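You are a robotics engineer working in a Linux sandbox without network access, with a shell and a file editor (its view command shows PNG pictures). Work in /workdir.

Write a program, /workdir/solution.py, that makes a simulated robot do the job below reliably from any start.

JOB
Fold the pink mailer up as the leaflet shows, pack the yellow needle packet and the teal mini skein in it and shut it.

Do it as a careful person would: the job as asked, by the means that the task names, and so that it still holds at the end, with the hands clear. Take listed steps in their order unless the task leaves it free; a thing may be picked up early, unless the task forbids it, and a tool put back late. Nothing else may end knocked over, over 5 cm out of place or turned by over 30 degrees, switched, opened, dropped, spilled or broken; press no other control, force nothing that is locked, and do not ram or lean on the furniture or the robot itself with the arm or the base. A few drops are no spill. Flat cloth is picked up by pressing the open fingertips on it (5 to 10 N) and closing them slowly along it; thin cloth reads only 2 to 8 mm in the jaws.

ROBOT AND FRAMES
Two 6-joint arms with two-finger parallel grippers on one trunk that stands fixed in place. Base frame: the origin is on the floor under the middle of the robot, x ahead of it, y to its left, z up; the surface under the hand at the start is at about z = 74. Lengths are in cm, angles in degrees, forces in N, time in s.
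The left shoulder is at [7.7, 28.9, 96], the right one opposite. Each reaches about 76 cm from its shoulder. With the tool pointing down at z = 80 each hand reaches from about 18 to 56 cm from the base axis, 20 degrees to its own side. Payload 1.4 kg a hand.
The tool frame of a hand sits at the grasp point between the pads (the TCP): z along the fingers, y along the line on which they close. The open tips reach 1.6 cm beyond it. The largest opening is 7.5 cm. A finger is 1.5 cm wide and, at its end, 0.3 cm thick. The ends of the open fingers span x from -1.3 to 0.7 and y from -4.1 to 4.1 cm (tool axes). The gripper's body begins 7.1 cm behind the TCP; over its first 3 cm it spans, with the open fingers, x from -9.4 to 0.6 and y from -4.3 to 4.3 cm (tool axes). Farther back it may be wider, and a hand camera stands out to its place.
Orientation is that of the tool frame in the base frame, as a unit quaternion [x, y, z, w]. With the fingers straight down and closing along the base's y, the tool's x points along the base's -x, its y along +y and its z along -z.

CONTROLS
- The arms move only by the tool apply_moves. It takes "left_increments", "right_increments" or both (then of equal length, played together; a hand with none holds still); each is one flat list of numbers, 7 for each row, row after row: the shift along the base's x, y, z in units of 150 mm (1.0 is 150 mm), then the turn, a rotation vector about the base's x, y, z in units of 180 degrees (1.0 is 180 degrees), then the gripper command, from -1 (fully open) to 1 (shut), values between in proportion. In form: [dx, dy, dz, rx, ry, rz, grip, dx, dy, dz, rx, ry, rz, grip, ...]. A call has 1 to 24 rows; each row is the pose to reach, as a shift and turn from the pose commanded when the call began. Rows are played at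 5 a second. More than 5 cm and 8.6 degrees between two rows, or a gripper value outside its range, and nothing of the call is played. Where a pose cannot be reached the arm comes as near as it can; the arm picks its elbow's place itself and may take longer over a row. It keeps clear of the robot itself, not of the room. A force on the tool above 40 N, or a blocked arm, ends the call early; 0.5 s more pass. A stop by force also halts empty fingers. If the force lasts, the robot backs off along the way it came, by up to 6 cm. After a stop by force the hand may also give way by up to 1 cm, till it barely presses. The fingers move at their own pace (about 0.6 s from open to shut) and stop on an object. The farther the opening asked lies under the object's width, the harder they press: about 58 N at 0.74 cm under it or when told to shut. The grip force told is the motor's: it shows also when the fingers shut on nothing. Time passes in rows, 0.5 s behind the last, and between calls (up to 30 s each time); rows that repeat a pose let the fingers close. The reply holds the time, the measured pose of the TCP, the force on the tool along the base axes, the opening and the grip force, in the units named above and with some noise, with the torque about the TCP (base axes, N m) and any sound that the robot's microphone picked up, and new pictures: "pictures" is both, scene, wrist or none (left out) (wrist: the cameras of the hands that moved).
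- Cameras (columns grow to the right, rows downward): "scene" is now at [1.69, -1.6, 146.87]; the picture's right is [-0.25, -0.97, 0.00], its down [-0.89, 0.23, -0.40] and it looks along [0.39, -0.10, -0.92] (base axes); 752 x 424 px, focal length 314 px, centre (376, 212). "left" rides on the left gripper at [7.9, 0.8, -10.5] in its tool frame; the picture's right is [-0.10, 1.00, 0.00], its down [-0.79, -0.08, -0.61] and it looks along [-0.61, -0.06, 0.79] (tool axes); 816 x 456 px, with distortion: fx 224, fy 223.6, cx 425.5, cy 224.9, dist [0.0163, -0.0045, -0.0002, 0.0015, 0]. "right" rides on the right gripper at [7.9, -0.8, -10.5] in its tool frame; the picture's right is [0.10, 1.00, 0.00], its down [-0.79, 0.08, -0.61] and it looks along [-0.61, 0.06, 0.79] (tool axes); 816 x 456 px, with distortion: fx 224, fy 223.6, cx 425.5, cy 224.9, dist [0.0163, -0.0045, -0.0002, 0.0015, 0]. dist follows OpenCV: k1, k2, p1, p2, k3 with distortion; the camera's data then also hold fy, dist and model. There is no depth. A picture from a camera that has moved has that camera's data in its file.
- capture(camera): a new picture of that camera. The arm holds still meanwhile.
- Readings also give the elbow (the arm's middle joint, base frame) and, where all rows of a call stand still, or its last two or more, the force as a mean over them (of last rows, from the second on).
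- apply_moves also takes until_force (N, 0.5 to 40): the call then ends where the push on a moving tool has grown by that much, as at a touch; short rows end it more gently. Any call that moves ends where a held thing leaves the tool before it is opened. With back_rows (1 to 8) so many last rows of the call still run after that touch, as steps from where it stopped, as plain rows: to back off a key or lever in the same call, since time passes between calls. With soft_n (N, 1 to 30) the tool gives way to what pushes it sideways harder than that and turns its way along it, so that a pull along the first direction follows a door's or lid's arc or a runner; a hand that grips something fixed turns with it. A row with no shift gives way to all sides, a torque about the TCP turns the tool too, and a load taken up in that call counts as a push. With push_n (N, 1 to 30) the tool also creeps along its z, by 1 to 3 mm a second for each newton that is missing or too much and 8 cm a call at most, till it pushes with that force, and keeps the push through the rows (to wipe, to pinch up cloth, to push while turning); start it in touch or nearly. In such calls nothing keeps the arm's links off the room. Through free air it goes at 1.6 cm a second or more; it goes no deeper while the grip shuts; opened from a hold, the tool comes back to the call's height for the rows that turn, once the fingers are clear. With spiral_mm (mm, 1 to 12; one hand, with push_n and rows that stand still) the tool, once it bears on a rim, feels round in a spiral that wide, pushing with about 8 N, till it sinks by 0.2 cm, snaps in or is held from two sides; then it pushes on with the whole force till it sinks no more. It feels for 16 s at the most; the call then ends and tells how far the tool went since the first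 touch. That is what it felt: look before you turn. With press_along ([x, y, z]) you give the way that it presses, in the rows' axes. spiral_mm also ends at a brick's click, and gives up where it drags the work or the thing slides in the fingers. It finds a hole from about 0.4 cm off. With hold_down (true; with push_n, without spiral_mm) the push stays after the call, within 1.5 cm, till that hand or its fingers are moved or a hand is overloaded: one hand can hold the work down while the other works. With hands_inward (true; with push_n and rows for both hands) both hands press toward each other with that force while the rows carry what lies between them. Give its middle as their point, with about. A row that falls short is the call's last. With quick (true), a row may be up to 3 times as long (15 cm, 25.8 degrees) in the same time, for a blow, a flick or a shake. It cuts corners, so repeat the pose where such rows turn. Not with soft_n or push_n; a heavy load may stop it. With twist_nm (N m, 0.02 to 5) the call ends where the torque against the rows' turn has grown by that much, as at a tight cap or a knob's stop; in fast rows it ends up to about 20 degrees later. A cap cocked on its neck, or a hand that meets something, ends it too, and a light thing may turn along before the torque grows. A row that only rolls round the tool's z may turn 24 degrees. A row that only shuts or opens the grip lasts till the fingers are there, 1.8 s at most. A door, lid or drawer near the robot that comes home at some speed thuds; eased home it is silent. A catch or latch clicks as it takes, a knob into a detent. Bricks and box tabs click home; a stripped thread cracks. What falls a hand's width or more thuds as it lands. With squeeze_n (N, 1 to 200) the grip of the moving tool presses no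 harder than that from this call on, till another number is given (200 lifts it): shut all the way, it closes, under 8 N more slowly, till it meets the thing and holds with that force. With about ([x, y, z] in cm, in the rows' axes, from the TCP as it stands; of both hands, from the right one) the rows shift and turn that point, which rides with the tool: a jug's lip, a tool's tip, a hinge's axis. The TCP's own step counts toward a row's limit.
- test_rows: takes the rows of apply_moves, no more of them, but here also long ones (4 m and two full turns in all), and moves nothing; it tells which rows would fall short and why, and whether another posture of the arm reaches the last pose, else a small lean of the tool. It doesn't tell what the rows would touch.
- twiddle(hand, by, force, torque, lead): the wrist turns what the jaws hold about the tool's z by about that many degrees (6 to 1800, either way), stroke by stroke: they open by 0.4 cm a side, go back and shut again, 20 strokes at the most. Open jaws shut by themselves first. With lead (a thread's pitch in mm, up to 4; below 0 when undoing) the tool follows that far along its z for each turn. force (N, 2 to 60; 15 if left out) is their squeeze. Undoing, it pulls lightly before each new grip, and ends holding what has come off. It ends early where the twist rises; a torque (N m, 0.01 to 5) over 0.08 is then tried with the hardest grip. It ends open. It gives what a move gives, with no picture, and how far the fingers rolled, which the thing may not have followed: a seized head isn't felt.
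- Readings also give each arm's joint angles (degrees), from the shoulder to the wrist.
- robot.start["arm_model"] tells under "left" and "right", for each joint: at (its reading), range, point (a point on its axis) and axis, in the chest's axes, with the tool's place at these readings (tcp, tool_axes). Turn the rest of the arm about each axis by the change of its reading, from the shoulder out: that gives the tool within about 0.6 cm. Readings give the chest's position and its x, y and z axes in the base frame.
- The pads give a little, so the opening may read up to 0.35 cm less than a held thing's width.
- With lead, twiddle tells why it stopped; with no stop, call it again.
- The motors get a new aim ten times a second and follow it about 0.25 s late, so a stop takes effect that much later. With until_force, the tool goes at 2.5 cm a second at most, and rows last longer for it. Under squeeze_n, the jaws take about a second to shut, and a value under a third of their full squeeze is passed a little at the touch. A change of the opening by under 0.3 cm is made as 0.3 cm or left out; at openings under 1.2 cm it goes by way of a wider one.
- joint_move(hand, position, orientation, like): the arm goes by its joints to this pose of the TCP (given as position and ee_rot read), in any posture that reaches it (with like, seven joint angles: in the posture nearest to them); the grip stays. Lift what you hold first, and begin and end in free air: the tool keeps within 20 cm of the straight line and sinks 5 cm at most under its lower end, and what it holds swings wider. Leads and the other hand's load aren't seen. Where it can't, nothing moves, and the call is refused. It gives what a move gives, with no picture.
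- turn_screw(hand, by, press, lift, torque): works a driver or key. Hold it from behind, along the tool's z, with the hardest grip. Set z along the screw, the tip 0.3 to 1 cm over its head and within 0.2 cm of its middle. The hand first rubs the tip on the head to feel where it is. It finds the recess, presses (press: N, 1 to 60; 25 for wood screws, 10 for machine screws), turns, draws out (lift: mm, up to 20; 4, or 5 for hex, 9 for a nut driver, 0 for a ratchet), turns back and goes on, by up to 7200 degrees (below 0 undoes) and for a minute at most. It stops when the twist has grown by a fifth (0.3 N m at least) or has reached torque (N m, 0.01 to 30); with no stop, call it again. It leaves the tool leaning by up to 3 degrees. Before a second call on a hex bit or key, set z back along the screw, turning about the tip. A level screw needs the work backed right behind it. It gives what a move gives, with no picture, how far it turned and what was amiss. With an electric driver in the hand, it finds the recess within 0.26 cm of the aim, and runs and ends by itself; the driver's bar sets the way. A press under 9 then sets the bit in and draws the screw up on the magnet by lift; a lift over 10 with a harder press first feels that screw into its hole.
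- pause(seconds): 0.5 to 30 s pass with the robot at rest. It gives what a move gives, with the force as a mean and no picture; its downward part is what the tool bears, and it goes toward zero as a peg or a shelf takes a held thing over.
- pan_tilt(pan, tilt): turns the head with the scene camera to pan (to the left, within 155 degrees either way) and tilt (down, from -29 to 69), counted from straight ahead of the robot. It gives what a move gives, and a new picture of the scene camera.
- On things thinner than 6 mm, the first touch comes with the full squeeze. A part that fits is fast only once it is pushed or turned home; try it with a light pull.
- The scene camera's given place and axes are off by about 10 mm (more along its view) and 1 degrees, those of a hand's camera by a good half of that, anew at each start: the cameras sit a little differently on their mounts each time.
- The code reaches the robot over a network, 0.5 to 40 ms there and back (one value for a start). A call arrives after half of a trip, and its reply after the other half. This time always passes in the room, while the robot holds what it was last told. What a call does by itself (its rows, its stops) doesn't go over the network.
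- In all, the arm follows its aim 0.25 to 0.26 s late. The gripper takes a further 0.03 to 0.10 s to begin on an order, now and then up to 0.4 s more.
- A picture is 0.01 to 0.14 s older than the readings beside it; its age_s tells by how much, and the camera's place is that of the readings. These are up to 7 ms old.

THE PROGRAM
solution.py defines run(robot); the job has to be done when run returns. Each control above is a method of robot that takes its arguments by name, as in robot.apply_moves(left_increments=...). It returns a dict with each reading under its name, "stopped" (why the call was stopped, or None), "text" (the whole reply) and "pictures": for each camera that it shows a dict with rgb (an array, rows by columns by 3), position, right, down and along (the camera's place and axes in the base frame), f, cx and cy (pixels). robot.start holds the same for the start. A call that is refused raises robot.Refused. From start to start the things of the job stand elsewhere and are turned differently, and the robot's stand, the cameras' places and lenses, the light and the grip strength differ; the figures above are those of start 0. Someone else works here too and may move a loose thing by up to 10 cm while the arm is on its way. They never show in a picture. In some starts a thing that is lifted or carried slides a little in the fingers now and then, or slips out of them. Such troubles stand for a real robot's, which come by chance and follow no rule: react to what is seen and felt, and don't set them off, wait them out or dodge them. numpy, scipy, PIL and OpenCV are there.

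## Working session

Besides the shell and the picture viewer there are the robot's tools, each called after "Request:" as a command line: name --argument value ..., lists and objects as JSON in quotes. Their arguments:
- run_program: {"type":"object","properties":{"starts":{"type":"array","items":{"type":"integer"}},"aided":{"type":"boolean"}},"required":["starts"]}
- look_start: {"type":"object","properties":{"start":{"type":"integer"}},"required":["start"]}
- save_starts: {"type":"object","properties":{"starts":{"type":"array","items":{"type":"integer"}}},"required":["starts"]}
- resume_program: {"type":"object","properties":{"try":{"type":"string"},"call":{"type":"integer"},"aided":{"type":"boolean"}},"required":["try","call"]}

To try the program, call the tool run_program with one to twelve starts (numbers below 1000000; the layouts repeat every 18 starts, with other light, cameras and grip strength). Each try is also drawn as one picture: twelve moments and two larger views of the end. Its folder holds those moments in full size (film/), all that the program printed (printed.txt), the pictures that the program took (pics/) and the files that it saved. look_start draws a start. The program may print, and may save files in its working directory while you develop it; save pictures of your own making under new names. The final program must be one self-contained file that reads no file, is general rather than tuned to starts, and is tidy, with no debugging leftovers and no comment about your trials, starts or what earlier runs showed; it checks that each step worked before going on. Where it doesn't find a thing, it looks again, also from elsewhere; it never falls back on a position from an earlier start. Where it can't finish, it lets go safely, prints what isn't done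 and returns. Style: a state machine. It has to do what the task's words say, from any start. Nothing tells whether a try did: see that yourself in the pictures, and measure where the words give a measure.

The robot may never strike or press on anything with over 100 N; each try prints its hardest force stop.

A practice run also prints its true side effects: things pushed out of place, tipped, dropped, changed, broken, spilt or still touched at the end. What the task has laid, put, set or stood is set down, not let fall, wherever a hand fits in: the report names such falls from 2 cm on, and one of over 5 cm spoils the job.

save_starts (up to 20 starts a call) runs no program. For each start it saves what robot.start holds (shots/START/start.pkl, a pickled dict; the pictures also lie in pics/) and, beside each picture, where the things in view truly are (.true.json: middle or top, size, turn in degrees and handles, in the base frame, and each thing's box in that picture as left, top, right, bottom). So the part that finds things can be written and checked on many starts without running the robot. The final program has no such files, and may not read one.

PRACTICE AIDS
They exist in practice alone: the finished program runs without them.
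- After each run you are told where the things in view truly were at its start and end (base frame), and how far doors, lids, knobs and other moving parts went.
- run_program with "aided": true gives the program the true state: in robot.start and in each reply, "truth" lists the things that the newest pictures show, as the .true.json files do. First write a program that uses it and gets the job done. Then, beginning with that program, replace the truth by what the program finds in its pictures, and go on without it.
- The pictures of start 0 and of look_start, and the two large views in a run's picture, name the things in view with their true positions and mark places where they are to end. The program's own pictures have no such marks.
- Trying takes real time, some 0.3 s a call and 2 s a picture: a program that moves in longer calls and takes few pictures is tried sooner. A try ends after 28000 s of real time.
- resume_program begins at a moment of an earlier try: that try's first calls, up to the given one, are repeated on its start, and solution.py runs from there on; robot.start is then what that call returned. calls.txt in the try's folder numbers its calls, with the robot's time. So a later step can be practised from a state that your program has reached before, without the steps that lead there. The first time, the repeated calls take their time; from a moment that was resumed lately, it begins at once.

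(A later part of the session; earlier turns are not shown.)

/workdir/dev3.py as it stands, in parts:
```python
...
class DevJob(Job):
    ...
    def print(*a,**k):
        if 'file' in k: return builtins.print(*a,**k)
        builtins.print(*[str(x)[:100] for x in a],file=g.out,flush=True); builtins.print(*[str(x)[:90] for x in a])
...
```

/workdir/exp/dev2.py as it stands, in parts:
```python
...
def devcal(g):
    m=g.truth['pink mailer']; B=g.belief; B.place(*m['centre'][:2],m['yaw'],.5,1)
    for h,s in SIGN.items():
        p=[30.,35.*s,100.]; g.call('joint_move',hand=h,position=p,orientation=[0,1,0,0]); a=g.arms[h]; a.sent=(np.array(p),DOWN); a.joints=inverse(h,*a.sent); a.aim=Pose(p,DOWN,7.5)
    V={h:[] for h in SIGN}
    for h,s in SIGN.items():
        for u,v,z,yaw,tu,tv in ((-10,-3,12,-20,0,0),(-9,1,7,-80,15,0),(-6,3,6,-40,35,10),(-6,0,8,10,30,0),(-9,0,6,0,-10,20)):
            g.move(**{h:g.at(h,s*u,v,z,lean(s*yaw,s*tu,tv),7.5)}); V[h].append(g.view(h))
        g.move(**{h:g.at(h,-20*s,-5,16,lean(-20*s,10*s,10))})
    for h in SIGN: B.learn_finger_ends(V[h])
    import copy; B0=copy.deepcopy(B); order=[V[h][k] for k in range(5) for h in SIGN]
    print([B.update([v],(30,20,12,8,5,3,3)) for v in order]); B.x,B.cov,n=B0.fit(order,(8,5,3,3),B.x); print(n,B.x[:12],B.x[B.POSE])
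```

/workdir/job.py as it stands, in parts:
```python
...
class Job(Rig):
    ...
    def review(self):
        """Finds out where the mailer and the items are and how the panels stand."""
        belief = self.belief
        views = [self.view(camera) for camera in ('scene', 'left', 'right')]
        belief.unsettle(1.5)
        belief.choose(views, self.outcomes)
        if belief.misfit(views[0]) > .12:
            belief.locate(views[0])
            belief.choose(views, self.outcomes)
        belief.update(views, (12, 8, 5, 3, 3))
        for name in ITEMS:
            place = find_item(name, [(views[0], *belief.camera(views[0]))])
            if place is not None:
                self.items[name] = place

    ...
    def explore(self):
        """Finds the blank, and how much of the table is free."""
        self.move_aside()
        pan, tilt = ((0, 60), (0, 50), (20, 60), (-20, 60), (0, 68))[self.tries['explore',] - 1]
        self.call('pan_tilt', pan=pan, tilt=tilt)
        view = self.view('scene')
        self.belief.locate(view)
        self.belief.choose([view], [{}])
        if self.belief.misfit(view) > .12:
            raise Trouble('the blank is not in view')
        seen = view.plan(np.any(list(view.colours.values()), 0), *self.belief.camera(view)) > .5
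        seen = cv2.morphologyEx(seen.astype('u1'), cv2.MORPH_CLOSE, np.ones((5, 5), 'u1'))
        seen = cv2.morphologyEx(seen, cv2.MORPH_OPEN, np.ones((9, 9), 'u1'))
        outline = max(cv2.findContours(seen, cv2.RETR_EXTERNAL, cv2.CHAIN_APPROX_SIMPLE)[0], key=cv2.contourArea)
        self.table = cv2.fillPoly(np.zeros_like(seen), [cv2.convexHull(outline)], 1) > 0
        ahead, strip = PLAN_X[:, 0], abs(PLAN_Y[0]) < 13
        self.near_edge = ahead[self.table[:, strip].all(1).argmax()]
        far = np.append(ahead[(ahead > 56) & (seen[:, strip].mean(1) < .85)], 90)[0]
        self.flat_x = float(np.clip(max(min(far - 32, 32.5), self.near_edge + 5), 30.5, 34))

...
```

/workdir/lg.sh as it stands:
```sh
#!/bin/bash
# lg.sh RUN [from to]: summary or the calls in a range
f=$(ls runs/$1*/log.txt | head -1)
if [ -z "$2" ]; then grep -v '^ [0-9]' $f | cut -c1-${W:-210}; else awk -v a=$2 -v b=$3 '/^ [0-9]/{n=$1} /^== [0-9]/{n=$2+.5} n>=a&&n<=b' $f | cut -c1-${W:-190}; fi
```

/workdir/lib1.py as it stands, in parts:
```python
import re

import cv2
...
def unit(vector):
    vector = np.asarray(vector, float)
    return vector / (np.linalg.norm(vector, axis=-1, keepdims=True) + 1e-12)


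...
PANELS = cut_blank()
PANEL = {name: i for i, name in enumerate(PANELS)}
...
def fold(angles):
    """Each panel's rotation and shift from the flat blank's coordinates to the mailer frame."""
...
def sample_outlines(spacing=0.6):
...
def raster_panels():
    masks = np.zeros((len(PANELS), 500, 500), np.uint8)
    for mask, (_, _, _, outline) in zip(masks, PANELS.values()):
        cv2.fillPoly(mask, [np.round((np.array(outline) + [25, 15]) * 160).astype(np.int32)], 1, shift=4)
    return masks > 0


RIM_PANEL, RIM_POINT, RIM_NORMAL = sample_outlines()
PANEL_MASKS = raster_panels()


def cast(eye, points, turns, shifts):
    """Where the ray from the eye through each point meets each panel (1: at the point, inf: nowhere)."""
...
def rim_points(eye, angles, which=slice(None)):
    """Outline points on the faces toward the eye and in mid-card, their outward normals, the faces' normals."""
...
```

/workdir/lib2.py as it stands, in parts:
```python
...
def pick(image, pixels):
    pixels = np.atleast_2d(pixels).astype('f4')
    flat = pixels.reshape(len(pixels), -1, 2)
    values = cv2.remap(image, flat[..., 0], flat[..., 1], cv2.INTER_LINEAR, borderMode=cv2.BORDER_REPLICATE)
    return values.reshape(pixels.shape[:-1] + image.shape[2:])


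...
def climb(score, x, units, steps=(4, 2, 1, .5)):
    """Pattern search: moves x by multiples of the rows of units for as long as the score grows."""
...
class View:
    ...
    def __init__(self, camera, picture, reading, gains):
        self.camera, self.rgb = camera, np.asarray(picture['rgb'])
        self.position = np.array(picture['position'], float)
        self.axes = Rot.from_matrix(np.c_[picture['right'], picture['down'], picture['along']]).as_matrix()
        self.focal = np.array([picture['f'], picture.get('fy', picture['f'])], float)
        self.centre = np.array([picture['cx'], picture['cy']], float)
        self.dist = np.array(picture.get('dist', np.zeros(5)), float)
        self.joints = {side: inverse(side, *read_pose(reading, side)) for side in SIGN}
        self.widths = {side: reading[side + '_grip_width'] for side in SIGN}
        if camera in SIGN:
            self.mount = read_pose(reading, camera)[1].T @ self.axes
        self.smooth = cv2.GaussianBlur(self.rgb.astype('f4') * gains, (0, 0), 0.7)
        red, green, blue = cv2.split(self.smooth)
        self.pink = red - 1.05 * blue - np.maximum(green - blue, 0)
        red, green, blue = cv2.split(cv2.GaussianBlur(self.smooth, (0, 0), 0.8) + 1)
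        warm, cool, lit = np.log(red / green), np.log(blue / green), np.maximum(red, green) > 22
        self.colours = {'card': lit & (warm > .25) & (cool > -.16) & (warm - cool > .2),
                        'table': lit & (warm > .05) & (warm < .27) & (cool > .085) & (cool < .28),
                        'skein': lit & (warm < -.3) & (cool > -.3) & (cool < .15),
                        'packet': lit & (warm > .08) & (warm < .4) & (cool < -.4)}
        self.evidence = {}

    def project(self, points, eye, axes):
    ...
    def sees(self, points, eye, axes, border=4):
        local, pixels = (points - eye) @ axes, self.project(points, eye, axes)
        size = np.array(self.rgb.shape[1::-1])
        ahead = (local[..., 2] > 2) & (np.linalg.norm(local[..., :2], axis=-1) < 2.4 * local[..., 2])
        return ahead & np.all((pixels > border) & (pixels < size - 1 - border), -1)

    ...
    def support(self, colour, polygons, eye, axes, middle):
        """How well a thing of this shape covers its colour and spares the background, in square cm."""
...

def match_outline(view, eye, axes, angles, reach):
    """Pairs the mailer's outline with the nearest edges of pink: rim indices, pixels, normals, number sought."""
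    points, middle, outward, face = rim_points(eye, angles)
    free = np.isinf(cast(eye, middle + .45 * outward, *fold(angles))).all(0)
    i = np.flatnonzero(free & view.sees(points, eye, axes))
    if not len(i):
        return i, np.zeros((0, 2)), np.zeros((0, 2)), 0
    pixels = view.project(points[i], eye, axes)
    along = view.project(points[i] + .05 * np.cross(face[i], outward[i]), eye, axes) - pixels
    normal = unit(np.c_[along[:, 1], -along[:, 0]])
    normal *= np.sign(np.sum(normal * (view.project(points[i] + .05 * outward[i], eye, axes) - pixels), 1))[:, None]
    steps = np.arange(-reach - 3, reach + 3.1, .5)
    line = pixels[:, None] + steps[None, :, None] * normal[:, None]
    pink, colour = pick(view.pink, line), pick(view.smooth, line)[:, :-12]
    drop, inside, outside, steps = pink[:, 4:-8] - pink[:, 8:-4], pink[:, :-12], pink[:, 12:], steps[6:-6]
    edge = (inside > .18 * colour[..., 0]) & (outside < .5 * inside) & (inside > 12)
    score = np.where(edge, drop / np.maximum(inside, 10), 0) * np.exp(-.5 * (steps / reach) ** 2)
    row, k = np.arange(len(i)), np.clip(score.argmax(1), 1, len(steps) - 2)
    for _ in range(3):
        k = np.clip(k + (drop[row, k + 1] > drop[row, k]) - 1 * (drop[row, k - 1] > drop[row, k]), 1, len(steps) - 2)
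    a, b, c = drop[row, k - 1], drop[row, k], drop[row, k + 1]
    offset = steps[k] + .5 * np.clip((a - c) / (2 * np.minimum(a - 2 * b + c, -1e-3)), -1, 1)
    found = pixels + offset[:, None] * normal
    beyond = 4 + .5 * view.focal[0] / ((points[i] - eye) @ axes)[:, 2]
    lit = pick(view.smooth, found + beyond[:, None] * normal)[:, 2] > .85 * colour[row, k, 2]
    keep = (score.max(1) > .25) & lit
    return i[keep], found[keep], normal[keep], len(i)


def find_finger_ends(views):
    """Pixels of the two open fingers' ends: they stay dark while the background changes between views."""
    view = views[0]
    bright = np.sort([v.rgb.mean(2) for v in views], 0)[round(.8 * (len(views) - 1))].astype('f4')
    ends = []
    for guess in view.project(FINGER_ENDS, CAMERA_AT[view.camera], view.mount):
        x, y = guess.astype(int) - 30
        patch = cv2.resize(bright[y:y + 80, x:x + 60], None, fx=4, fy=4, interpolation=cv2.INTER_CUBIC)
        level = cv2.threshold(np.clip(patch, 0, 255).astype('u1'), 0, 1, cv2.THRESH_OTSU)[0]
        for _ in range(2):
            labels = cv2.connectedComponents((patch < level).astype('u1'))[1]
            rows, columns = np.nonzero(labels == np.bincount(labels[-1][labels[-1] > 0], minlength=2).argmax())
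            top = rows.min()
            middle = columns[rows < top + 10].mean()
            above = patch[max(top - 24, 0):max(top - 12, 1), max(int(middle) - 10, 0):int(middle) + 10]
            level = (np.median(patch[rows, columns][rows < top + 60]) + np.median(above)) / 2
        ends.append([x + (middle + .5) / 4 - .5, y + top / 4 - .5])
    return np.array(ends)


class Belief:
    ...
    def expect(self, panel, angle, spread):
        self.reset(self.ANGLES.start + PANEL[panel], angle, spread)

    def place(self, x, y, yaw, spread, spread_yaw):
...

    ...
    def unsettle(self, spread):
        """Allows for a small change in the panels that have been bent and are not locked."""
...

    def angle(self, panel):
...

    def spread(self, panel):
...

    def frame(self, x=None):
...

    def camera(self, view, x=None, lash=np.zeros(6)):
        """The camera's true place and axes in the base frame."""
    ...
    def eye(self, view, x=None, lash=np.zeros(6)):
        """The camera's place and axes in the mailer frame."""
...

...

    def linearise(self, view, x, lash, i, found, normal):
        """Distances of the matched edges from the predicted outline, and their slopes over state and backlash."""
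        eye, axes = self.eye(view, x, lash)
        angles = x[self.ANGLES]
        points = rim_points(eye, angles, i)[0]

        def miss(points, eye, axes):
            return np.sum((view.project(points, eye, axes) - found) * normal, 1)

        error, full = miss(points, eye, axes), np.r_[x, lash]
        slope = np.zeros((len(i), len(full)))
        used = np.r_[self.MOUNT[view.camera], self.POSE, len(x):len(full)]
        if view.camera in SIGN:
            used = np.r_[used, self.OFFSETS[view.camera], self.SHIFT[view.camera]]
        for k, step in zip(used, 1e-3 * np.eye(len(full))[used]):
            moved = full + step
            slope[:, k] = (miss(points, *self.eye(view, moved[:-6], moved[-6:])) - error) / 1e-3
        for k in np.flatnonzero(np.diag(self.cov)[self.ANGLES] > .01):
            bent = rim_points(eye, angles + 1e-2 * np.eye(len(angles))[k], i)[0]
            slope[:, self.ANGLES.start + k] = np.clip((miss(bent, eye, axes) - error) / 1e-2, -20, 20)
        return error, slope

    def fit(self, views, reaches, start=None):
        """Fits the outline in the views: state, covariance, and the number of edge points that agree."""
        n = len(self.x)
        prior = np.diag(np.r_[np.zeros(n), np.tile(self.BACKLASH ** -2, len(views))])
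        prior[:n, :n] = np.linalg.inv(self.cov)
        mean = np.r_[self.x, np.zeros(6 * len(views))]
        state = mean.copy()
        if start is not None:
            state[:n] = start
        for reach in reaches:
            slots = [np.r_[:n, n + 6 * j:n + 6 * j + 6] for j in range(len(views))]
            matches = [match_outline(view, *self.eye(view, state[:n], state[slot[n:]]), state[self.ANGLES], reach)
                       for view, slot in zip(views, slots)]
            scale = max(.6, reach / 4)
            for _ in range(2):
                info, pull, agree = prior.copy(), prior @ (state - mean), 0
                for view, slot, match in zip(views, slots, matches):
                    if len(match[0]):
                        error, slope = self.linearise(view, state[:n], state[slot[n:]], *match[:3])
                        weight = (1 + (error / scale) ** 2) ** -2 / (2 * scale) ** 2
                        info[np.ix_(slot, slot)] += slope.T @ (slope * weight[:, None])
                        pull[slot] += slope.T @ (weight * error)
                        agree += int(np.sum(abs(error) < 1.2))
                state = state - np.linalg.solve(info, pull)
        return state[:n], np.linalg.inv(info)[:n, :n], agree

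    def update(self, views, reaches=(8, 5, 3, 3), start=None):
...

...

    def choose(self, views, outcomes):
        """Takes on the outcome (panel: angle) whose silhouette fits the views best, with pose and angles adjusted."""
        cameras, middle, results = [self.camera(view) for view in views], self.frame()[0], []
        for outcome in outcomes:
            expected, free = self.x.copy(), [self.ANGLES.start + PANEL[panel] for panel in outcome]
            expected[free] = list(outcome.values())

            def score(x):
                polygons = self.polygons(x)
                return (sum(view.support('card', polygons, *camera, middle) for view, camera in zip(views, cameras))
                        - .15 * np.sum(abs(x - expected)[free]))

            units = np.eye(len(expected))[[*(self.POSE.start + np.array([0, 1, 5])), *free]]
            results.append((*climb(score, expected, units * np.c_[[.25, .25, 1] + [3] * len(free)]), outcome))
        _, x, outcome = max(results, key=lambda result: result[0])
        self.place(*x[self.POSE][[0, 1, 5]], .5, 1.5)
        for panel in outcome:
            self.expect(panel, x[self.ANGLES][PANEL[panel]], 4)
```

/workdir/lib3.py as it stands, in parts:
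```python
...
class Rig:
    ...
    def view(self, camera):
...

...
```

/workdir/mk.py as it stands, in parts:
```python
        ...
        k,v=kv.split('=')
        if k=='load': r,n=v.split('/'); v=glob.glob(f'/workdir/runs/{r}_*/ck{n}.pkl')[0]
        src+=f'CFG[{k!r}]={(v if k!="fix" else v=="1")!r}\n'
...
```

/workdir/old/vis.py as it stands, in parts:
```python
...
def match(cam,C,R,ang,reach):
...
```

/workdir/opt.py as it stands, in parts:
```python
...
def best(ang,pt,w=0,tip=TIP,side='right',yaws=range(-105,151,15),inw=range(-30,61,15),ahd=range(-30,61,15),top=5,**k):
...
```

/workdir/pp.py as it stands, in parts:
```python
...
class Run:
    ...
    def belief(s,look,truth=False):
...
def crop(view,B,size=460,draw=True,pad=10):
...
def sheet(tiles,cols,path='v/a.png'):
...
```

```bash
cd /workdir; sed -i "s#r,n=v.split('/'); v=glob.glob(f'/workdir/runs/{r}_\*/ck{n}.pkl')\[0\]#r,n=v.split('/'); v=glob.glob(f'/workdir/runs/{r}*/ck{n}.pkl')[0]#" mk.py; cat > c.sh <<'E'
#!/bin/bash
./lg.sh $1 $2 $3 | grep -v -e withdraw -e pinch_up -e in_step -e '^  !' | sed -E 's/ e\[/ [/; s/stopped in row ([0-9]+) \([a-z]+ hand\): the held[^|]*\|?/SLIP\1/; s/heard: //' | cut -c1-${W:-150}
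E
chmod +x c.sh; python3 mk.py load=064_start1/227 tries=1 until=bend_flap
```

```text
(no output)
```

Request:
resume_program --try "064_start1" --call 227 --aided true

```text
start 1: the program ran to its end; ended at 640 s after 90 calls; force stops 0; side effects: none; picture: runs/066_start1/film.png
truly, at the start (base frame, cm): pink mailer middle [26.3, -0.5, 74.1], turned -117.0 degrees; yellow needle packet middle [25.5, -37.2, 74.8], turned 64.0 degrees; pink mailer inside top [26.7, -0.7, 74.3], turned -117.0 degrees; teal mini skein middle [29.9, 27.1, 75.7], turned -49.0 degrees; pink mailer left outer wall middle [32.0, 10.6, 74.1], turned to -0.0 degrees (shut 90.0, open 0.0); pink mailer left wall top middle [33.6, 13.7, 74.1], turned to 0.0 degrees (shut 90.0, open 0.0); pink mailer left inner wall middle [35.2, 16.8, 74.1], turned to 0.0 degrees (shut 90.0, open 0.0); pink mailer left front ear middle [23.7, 13.9, 74.1], turned to -0.0 degrees (shut 90.0, open 0.0); pink mailer left back ear middle [39.6, 5.8, 74.1], turned to 0.0 degrees (shut 90.0, open 0.0); pink mailer front wall middle [18.3, 3.6, 74.1], turned to 0.0 degrees (shut 90.0, open 0.0); pink mailer back wall middle [34.4, -4.6, 74.1], turned to -0.0 degrees (shut 90.0, open 0.0); pink mailer right back ear middle [29.0, -14.9, 74.1], turned to 0.0 degrees (shut 90.0, open 0.0); pink mailer right lid wing middle [37.6, -18.1, 74.1], turned to 0.0 degrees (shut 90.0, open 0.0); pink mailer right outer wall middle [20.6, -11.6, 74.1], turned to -0.0 degrees (shut 90.0, open 0.0); pink mailer left lid wing middle [47.2, 0.7, 74.1], turned to 0.0 degrees (shut 90.0, open 0.0); pink mailer right wall top middle [19.1, -14.7, 74.1], turned to 0.0 degrees (shut 90.0, open 0.0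)
truly, at the end (base frame, cm): pink mailer middle [45.1, -0.6, 74.1], turned -91.0 degrees; yellow needle packet middle [35.2, -36.7, 74.8], turned 0.0 degrees; pink mailer inside top [45.5, -0.6, 74.3], turned -91.0 degrees; teal mini skein middle [35.8, 36.6, 75.7], turned -2.0 degrees; pink mailer right lid wing middle [50.3, -11.2, 86.3], turned to 15.5 degrees (shut 90.0, open 0.0); pink mailer right wall top middle [44.9, -9.6, 80.5], turned to 89.7 degrees (shut 90.0, open 0.0); pink mailer left wall top middle [45.4, 8.4, 80.4], turned to 90.8 degrees (shut 90.0, open 0.0); pink mailer left lid wing middle [51.4, 9.8, 86.3], turned to 0.0 degrees (shut 90.0, open 0.0); pink mailer right outer wall middle [44.9, -10.0, 77.3], turned to 89.6 degrees (shut 90.0, open 0.0); pink mailer right inner wall middle [44.9, -9.2, 77.4], turned to 89.6 degrees (shut 90.0, open 0.0); pink mailer left outer wall middle [45.4, 8.7, 77.3], turned to 89.6 degrees (shut 90.0, open 0.0); pink mailer left inner wall middle [45.3, 8.0, 77.3], turned to 88.6 degrees (shut 90.0, open 0.0); pink mailer lid middle [51.2, -0.7, 86.2], turned to 0.3 degrees (shut 90.0, open 0.0); pink mailer front wall middle [39.2, -0.5, 77.3], turned to 89.2 degrees (shut 90.0, open 0.0); pink mailer tuck flap middle [51.2, -0.7, 94.7], turned to 0.2 degrees (shut 90.0, open 0.0); pink mailer back wall middle [51.1, -0.7, 77.3], turned to 89.4 degrees (shut 90.0, open 0.0)
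truly, parts that move: pink mailer left outer wall turns from 90 (shut) to 0 (open) degrees: -0 at the start, -1.3 to 90 on the way, 89.6 at the end; pink mailer left wall top turns from 90 (shut) to 0 (open) degrees: 0 at the start, -4.6 to 98.8 on the way, 90.8 at the end; pink mailer left inner wall turns from 90 (shut) to 0 (open) degrees: 0 at the start, 0 to 107.4 on the way, 88.6 at the end; pink mailer left front ear turns from 90 (shut) to 0 (open) degrees: -0 at the start, -11.4 to 143.4 on the way, 89.5 at the end; pink mailer left back ear turns from 90 (shut) to 0 (open) degrees: 0 at the start, -1.1 to 141.4 on the way, 89.5 at the end; pink mailer front wall turns from 90 (shut) to 0 (open) degrees: 0 at the start, 0 to 140.4 on the way, 89.2 at the end; pink mailer back wall turns from 90 (shut) to 0 (open) degrees: -0 at the start, -0.1 to 141 on the way, 89.4 at the end; pink mailer right back ear turns from 90 (shut) to 0 (open) degrees: 0 at the start, -9.7 to 142.6 on the way, 89.5 at the end
```

```bash
cd /workdir; ./c.sh 066 227 400
```

```text
== 227 roll_side right [ 45.7  -0.1 -88. ] front=84 back=92 lid=-1 RFE=85 RBE=84 RW=16 LFE=85 LBE=84 t=440
 glance err[-0.3 -0.1 0.8] RBE=88/84 LBE=88/84
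 237 roll_side:20 R[19. -5.4 14.1] [0.3 0.5 0.1] f[1 -2 0] w7.5 
 238 hold_base:5 L[-3. 0.6 2.1] [0. 0.1 0.1] f[-2 -1 0] w0.0 back=81 
 239 hold_base:7 L[-3.2 0.2 0.2] [-0.2 -0.3 -0. ] f[-4 -5 18] w0.0 
 240 roll_side:25 R[23.7 -0.2 4.4] [0.4 0.3 -0.4] f[-1 -1 0] w0.0 
 BAD glance err[-0.5 0.1 0.3] back=91/81 RBE=88/84 LBE=88/84
 243 feel_table:2 R[23.7 -0.1 -0.1] [0.5 0.4 -0.9] f[0 -2 1] w0.0 
 244 roll_side:29 R[20.2 -0.8 5.2] [-0.2 -0.3 0.1] f[2 2 -1] w0.0 RO=12 RT=6 RI=26 
 245 roll_side:30 R[8.7 -1.1 8.7] [-0.2 -0.6 -0.3] f[1 1 0] w7.5 RFE=90 RBE=90 RO=90 RI=24 
 246 roll_side:33 R[6.3 -0.7 4.8] [0.2 -0.2 -0.2] f[-1 -1 3] w5.6 RBE=94 RT=70 RI=61 
 247 roll_side:36 RFE=89 RBE=90 RO=89 RT=72 RI=65 
 248 roll_side:37 R[6.3 0.7 3. ] [-0.1 -0.5 -0.3] f[0 -2 1] w3.7 RBE=89 RT=70 RI=79 
 249 press_tabs:15 R[8. -4. 7.5] [0.2 -0.7 -0.4] f[0 -5 7] w3.8 RI=84 tab[592 108]
 250 press_tabs:16 R[9.1 -3.8 7.5] [0.1 -0.5 -0.1] f[-1 1 9] w0.8 [46.1 -0.4 -86. ] RO=90 RT=68 RI=112 tab[869 36]
 251 press_tabs:17 tab[868 36]
 252 press_tabs:20 R[9.1 -3.8 7.3] [0.1 -0.5 -0. ] f[2 -6 17] w0.9 RT=71 RI=109 tab[868 33]
 253 bear:4 R[9.2 -3.8 7.2] [0.2 -0.5 -0.1] f[0 -2 20] w0.9 RT=73 RI=108 tab[867 31]
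 254 bear:4 R[9.2 -3.8 7.1] [0.2 -0.5 -0.2] f[2 -9 27] w0.9 RT=76 RI=105 tab[867 28]
 255 press_tabs:23 RT=79 RI=101 tab[869 23]
 256 bear:4 R[9.2 -4. 6.9] [0.2 -0.7 -0.4] f[-2 -3 23] w1.3 front=86 back=86 RT=86 RI=93 click, click | tab[855 16]
 257 bear:4 R[9.2 -4.1 6.7] [0.2 -0.8 -0.6] f[-1 -3 24] w1.3 back=87 RT=92 RI=89 tab[867 9]
 258 bear:4 R[9.2 -4.3 6.5] [0.2 -1. -0.8] f[-2 4 25] w1.3 tab[867 9]
 259 press_tabs:23 tab[867 9]
 260 bear:4 R[9.2 -4.3 6.6] [0.2 -1. -0.7] f[-1 1 25] w1.3 tab[867 9]
 261 press_tabs:30 tab[866 9]
 262 press_tabs:34 R[8.2 -3. 8.4] [-0.1 0.3 0.1] f[0 0 -1] w2.6 tab[856 10]
 263 press_tabs:35 R[8. -2.7 14.7] [-0.3 0.6 0.4] f[0 -1 -2] w2.6 RT=90 tab[855 11]
 review err[-0.2 -0. 0.4] LBE=87/84
== 271 roll_side left [ 46.1  -0.4 -86. ] front=88 back=88 RW=16 LFE=85 LBE=84 t=540
 glance err[-0.2 -0. 0.5] LBE=87/84
 281 roll_side:20 L[-19.7 -3.1 13.9] [-0.3 0.5 -0.1] f[-1 -2 -1] w7.5 
 282 hold_tray:5 R[2.5 -5.8 10. ] [-0.1 0.1 0. ] f[0 -3 0] w4.0 
 glance err[-0.4 0.2 0.6] 
 285 hold_tray:7 R[2.6 -6.2 3. ] [-0. -0.3 -0.2] f[0 0 0] w4.0 
 286 hold_tray:8 R[2.5 -5.9 3. ] [-0.1 0. -0.2] f[0 0 0] w0.2 front=90 
 287 hold_tray:11 R[2.5 -6. 3.2] [-0.1 -0.1 -0. ] f[-1 0 -1] w0.2 [44.6 -0.2 -90. ] 
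 288 hold_tray:13 R[2.7 -5.9 3. ] [0.1 0. -0.2] f[-2 0 4] w0.2 
 289 roll_side:25 L[-23.5 -0.4 4.5] [-0.2 0.1 -0.3] f[0 -3 0] w0.0 
 glance err[-0.4 -0.1 0.2] 
 292 feel_table:2 L[-23.5 -0.4 0.2] [-0.2 0.1 -0.6] f[1 -2 0] w0.0 
 293 roll_side:29 L[-20.2 -0.8 5.1] [0.2 -0.3 0. ] f[-2 3 -2] w0.0 LO=12 LT=6 LI=25 
 294 roll_side:30 L[-8.8 -1.1 8.8] [0.1 -0.6 -0.3] f[-1 0 2] w7.5 LFE=89 LBE=89 LO=88 
 295 roll_side:33 L[-6.5 -0.6 4.7] [-0.4 -0.1 -0.4] f[0 -1 5] w5.6 [44.7 -0.5 -91. ] LO=90 LT=99 LI=35 
 296 roll_side:36 
 297 roll_side:37 L[-6.2 0.7 3.2] [0.3 -0.5 -0.1] f[1 -2 1] w3.7 LI=48 
 298 press_tabs:15 L[-7.8 -3.9 7.6] [-0. -0.6 -0.3] f[1 -2 0] w3.7 LI=53 tab[561 85]
 299 press_tabs:16 L[-8.9 -3.4 7.7] [0.1 -0.1 0.1] f[1 -1 1] w0.8 [45.1 -0.6 -91. ] front=89 LO=90 LT=73 LI=107 tab[868 31]
 300 press_tabs:17 tab[868 31]
 301 press_tabs:20 L[-8.9 -3.4 7.5] [0.1 -0.1 0.2] f[0 -6 9] w0.9 LT=75 LI=105 tab[868 29]
 302 bear:4 L[-8.9 -3.5 7.2] [0.1 -0.2 -0.1] f[-1 -3 13] w0.9 back=89 LT=80 LI=100 click, click | tab[867 23]
 303 bear:4 L[-9.1 -3.7 6.8] [-0.1 -0.4 -0.5] f[1 0 17] w0.9 LT=82 LI=98 tab[867 20]
 304 bear:4 L[-9.2 -3.9 6.5] [-0.2 -0.6 -0.8] f[1 -2 22] w1.0 LT=88 LI=92 tab[867 13]
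 305 press_tabs:23 LT=91 LI=90 tab[869 10]
 306 bear:4 L[-9.2 -4. 6.4] [-0.2 -0.7 -0.9] f[1 2 25] w1.2 LI=89 tab[856 10]
 307 press_tabs:30 tab[856 10]
 308 press_tabs:34 L[-8.4 -3.2 8.4] [-0. 0.1 0.1] f[-1 -1 -2] w2.6 tab[856 10]
 309 press_tabs:35 L[-8. -2.9 14.7] [0.3 0.4 0.4] f[0 -1 0] w2.6 tab[856 10]
 review err[-0.1 0. 0.3] 
== end 317 [ 45.1  -0.6 -91. ] base=0 front=89 back=89 lid=0 flap=0 RFE=90 RBE=90 RO=90 RT=90 RI=90 RW=16 LFE=90 LBE=90 LO=90 LT=91 LI=89 LW=0 t=640 c
```

```bash
cd /workdir; cat > t4.py <<'E'
import sys; from pp import *
tiles=[]
for name,state in (('064_start0',('fold_ears','right')),('064_start2',('raise_front',)),('064_start0',('bend_wing','left'))):
    r=Run(name); L=[l for l in r.looks if l['kind']=='review' and l['state']==state][-1]; B=r.belief(L,True)
    for k in range(L['first'],L['last']): tiles.append(crop(r.view(k),B,430,draw=False))
sheet(tiles,3)
E
python3 t4.py
```

```text
(no output)
```

View /workdir/v/a.png

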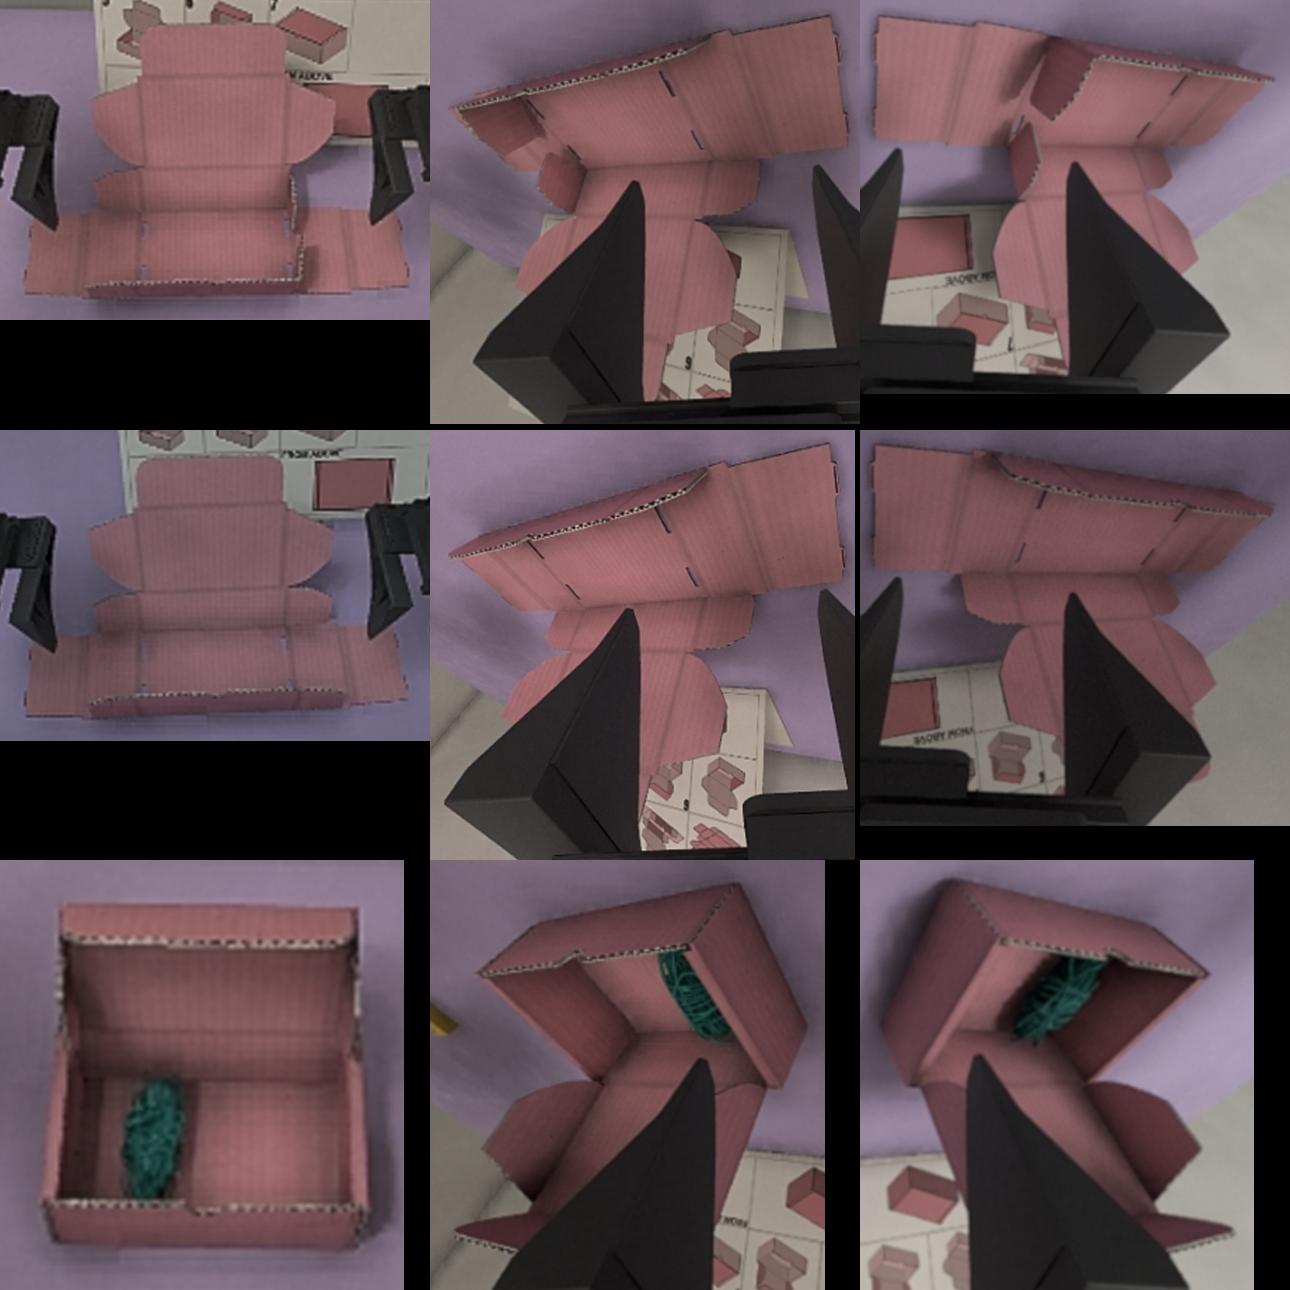

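```bash
cd /workdir; cp lib2.py exp/lib2_b.py; python3 - <<'E'
def rep(a,b):
    global s
    assert s.count(a)==1,(s.count(a),a)
    s=s.replace(a,b)
def between(a,b,new):
    global s
    i=s.index(a); j=s.index(b,i) if b else len(s); s=s[:i]+new+s[j:]
s=open('lib1.py').read()
rep("""RIM_PANEL, RIM_POINT, RIM_NORMAL = sample_outlines()
PANEL_MASKS = raster_panels()
""","""def find_cut_edges():
    \"\"\"Which outline points lie on a cut edge rather than on a crease.\"\"\"
    joined = np.eye(len(PANELS), k=len(PANELS), dtype=bool)
    for i, (parent, *_) in enumerate(list(PANELS.values())[1:], 1):
        joined[i, PANEL[parent]] = joined[PANEL[parent], i] = True
    u, v = np.round(((RIM_POINT + .2 * RIM_NORMAL)[:, :2] + [25, 15]) * 10).astype(int).T
    return ~np.any(PANEL_MASKS[:, v, u] & joined[:, RIM_PANEL], 0)


RIM_PANEL, RIM_POINT, RIM_NORMAL = sample_outlines()
PANEL_MASKS = raster_panels()
RIM_CUT = find_cut_edges()
""")
rep("np.eye(len(PANELS), k=len(PANELS), dtype=bool)","np.zeros((len(PANELS), len(PANELS)), bool)")
open('lib1.py','w').write(s)
s=open('lib2.py').read()
rep("""        red, green, blue = cv2.split(cv2.GaussianBlur(self.smooth, (0, 0), 0.8) + 1)
""","""        self.redness = np.log((red + 4) / (green + 4))
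        red, green, blue = cv2.split(cv2.GaussianBlur(self.smooth, (0, 0), 0.8) + 1)
""")
between("def match_outline(","def find_finger_ends(",'''def best_offset(score, response, steps):
    """Where along each line the response peaks, nearest to where the score is highest."""
    row, k = np.arange(len(score)), np.clip(score.argmax(1), 1, len(steps) - 2)
    for _ in range(3):
        k = k + (response[row, k + 1] > response[row, k]) - 1 * (response[row, k - 1] > response[row, k])
        k = np.clip(k, 1, len(steps) - 2)
    a, b, c = response[row, k - 1], response[row, k], response[row, k + 1]
    return steps[k] + .5 * np.clip((a - c) / (2 * np.minimum(a - 2 * b + c, -1e-6)), -1, 1)


def seek_border(view, pixels, normal, scale, reach):
    """Along each normal, the nearest place where pink gives way to a lit background; and whether there is one."""
    steps = np.arange(-reach - 3, reach + 3.1, .5)
    line = pixels[:, None] + steps[None, :, None] * normal[:, None]
    pink, red = pick(view.pink, line), pick(view.smooth, line)[:, :-12, 0]
    drop, inside, outside, steps = pink[:, 4:-8] - pink[:, 8:-4], pink[:, :-12], pink[:, 12:], steps[6:-6]
    edge = (inside > .18 * red) & (outside < .5 * inside) & (inside > 12)
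    score = np.where(edge, drop / np.maximum(inside, 10), 0) * np.exp(-.5 * (steps / reach) ** 2)
    found = pixels + best_offset(score, drop, steps)[:, None] * normal
    blue = pick(view.smooth, found[:, None] + np.c_[0 * scale - 3, 4 + .5 * scale][..., None] * normal[:, None])[..., 2]
    return found, (score.max(1) > .25) & (blue[:, 1] > .85 * blue[:, 0])


def seek_cut(view, pixels, normal, scale, reach):
    """Along each normal, the nearest pale line with pink on both sides; and whether there is one."""
    steps, along = np.arange(-reach, reach + .1, .5), normal[:, ::-1] * [1, -1] * scale[:, None]
    line, aside = pixels[:, None] + steps[None, :, None] * normal[:, None], (normal.T * (2 + .2 * scale)).T[:, None]
    first, middle, second = (np.mean([pick(view.redness, line + k * aside + shift * along[:, None])
                                      for shift in (-.3, -.15, 0, .15, .3)], 0) for k in (-1, 0, 1))
    around = np.minimum(first, second)
    score = np.where(around > .26, 1 - middle / np.maximum(around, .26), 0) * np.exp(-.5 * (steps / reach) ** 2)
    return pixels + best_offset(score, -middle, steps)[:, None] * normal, score.max(1) > .2


def match_outline(view, eye, axes, angles, reach):
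    """Pairs outline points with edges in the picture: rim indices, which are cut faces, pixels, normals."""
    points, middle, outward, face = rim_points(eye, angles)
    folded, sight, rows = fold(angles), unit(eye - middle), []
    free = np.isinf(cast(eye, middle + .45 * outward, *folded)).all(0)
    bare = RIM_CUT & (np.sum(sight * outward, 1) > .3) & (cast(eye, middle + .15 * outward, *folded).min(0) > .99)
    for cut, where, wanted, seek in ((False, points, free, seek_border), (True, middle, bare & ~free, seek_cut)):
        i = np.flatnonzero(wanted & view.sees(where, eye, axes))
        if len(i):
            pixels = view.project(where[i], eye, axes)
            along = view.project(where[i] + .05 * np.cross(face[i], outward[i]), eye, axes) - pixels
            normal = unit(np.c_[along[:, 1], -along[:, 0]])
            normal[np.sum(normal * (view.project(where[i] + .05 * outward[i], eye, axes) - pixels), 1) < 0] *= -1
            found, keep = seek(view, pixels, normal, view.focal[0] / ((where[i] - eye) @ axes)[:, 2], reach)
            rows += list(np.c_[i, np.full(len(i), cut), found, normal][keep])
    rows = np.reshape(rows, (-1, 6))
    return rows[:, 0].astype(int), rows[:, 1:2] > 0, rows[:, 2:4], rows[:, 4:]


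''')
rep("def linearise(self, view, x, lash, i, found, normal):","def linearise(self, view, x, lash, i, cut, found, normal):")
rep("""        angles = x[self.ANGLES]
        points = rim_points(eye, angles, i)[0]

        def miss(points, eye, axes):
            return np.sum((view.project(points, eye, axes) - found) * normal, 1)

""","""        angles = x[self.ANGLES]

        def outline(angles):
            return np.where(cut, *rim_points(eye, angles, i)[1::-1])

        def miss(points, eye, axes):
            return np.sum((view.project(points, eye, axes) - found) * normal, 1)

        points = outline(angles)
""")
rep("bent = rim_points(eye, angles + 1e-2 * np.eye(len(angles))[k], i)[0]","bent = outline(angles + 1e-2 * np.eye(len(angles))[k])")
rep("state[slot[n:]], *match[:3])","state[slot[n:]], *match)")
between("    def choose(self",None,'''    def fit_silhouette(self, views, outcome):
        """Takes on an outcome (panel: angle) and adjusts it and the pose to the views; tells how well it fits."""
        cameras, middle = [self.camera(view) for view in views], self.frame()[0]
        expected, free = self.x.copy(), [self.ANGLES.start + PANEL[panel] for panel in outcome]
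        expected[free] = list(outcome.values())

        def score(x):
            polygons = self.polygons(x)
            return (sum(view.support('card', polygons, *camera, middle) for view, camera in zip(views, cameras))
                    - .15 * np.sum(abs(x - expected)[free]))

        units = np.eye(len(expected))[[*(self.POSE.start + np.array([0, 1, 5])), *free]]
        value, x = climb(score, expected, units * np.c_[[.25, .25, 1] + [3] * len(free)])
        self.place(*x[self.POSE][[0, 1, 5]], .5, 1.5)
        for panel in outcome:
            self.expect(panel, x[self.ANGLES][PANEL[panel]], 4)
        return value

    def choose(self, views, outcomes):
        """Takes on the outcome that silhouettes and edges bear out best."""
        trials = [copy.deepcopy(self) for _ in outcomes]
        values = np.array([trial.fit_silhouette(views, outcome) for trial, outcome in zip(trials, outcomes)])
        for k in np.flatnonzero(values > values.max() - 60):
            values[k] += trials[k].update(views, (12, 8, 5, 3, 3))
        self.x, self.cov = trials[values.argmax()].x, trials[values.argmax()].cov
        self.values = values
''')
open('lib2.py','w').write(s)
s=open('lib1.py').read(); rep("import re\n","import copy\nimport re\n"); open('lib1.py','w').write(s)
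s=open('job.py').read()
rep("""            belief.choose(views, self.outcomes)
        belief.update(views, (12, 8, 5, 3, 3))
""","""            belief.choose(views, self.outcomes)
""")
rep("self.belief.choose([view], [{}])","self.belief.fit_silhouette([view], {})")
open('job.py','w').write(s)
E
cat > t5.py <<'E'
# replays the reviews of runs offline, chaining own angle estimates
import sys,time; from pp import *; from dev3 import AB
for name in sys.argv[1:]:
  for d in sorted(glob.glob(f'runs/{name}*')):
    r=Run(d[5:]); print(d); errs=[]
    for j,L in enumerate(r.looks):
        if L['kind']!='review' or L['state'][0] in('explore','calibrate','park','search','align'): continue
        views=[r.view(k) for k in range(L['first'],L['last'])][:3]; B=r.belief(L); t=time.time()
        B.unsettle(1.5); B.choose(views,L['outcomes']); h=r.shots[L['first']+2]; T=h['tang']; e=(B.x[B.ANGLES]-T)*h.get('fresh',1)
        v=np.sort(B.values)[::-1]
        print(' ',*L['state'],'m%.0f'%(v[0]-v[1]) if len(v)>1 else '',' '.join(f'{AB[n]}={B.angle(n):.0f}/{T[i]:.0f}' for n,i in PANEL.items() if abs(e[i])>=2 and B.spread(n)>.1),end=';')
    print()
E
time python3 t5.py 064 063 | cut -c1-900
```

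```text
runs/064_start0
  lift_back m6 back=40/42 lid=4/1;  set_back m156 back=81/84;  raise_front m166 ;  fold_ears right m14 ;  fold_ears left m12 ;  square_up m4 back=81/92;  roll_side right  ;  roll_side left  ;  bend_flap m4 lid=-7/-9;  bend_wing right m5 RW=92/90;  bend_wing left m5 ;  pack skein  LW=94/86;  bend_wing left m8 ;  pack packet  ;  shut m12 lid=87/92 flap=84/88;
runs/064_start1
  lift_back m35 ;  set_back m32 back=82/84;  raise_front m0 ;  fold_ears right m11 ;  fold_ears left m10 ;  square_up m5 back=82/92 LBE=86/84;  roll_side right  ;  roll_side left m2 LT=5/-1 LI=6/12;  shift 44.5  LT=5/-1 LI=6/12;  roll_side left m7 LFE=85/87 LO=49/51 LT=54/38 LI=66/80;  roll_side left m4 LFE=84/90 LBE=86/89 LT=66/32 LI=48/82;  shift 44.5  LFE=85/90 LBE=86/89 LI=84/82;
runs/064_start2
  lift_back m21 ;  set_back m103 back=81/84;  raise_front m1 ;  raise_front m4 ;  fold_ears right m16 ;  fold_ears left m21 ;  square_up m6 back=80/92 RBE=91/87;  roll_side right  ;  roll_side left m5 LT=5/-1 LI=6/14;  roll_side left m2 LT=18/21 LI=33/28;  shift 44.5  ;  roll_side left m20 LI=20/23;
runs/064_start3
  lift_back m1 ;  lift_back m2 ;  lift_back m9 RW=55/52;
runs/063_start6
  bend_wing left m5 ;  pack skein  LW=92/89;  pack packet  LW=91/89;  shut m14 lid=87/91 flap=85/88 LW=91/89;
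real	0m40.597s
user	1m6.546s
sys	0m0.433s
```

```bash
cd /workdir && ls && wc -l lib1.py lib2.py lib3.py job.py dev3.py mk.py && cat mk.py
```

```text
V.pkl
__pycache__
c.sh
cap.py
crop.py
d.sh
dev.py
dev2.py
dev3.py
dry.py
exp
film.pkl
fit1.pkl
geo.py
hand.py
job.py
lg.sh
lib1.py
lib2.py
lib3.py
mk.py
mont.py
old
opt.py
pics
pp.py
pr.sh
runs
shots
show.py
sm.sh
solution.py
start0
t1.py
t2.py
t3.py
t4.py
t5.py
t_item.py
tab.py
top.py
v
x.sh
  195 lib1.py
  431 lib2.py
  190 lib3.py
  705 job.py
   90 dev3.py
   10 mk.py
 1621 total
# mk.py [final] [key=value ...]: builds solution.py (dev build unless "final")
import sys,re,glob
a=sys.argv[1:]; files=['lib1.py','lib2.py','lib3.py','job.py']+([] if 'final' in a else ['dev3.py']); src=''
for f in files: src+=('\n' if src else '')+re.sub(r'^from (dev\w*|lib\w*|job) import \*\n','',open(f).read().lstrip('\n'),flags=re.M)
for kv in a:
    if '=' in kv:
        k,v=kv.split('=')
        if k=='load': r,n=v.split('/'); v=glob.glob(f'/workdir/runs/{r}*/ck{n}.pkl')[0]
        src+=f'CFG[{k!r}]={(v if k!="fix" else v=="1")!r}\n'
open('solution.py','w').write(src); compile(src,'s','exec')
```

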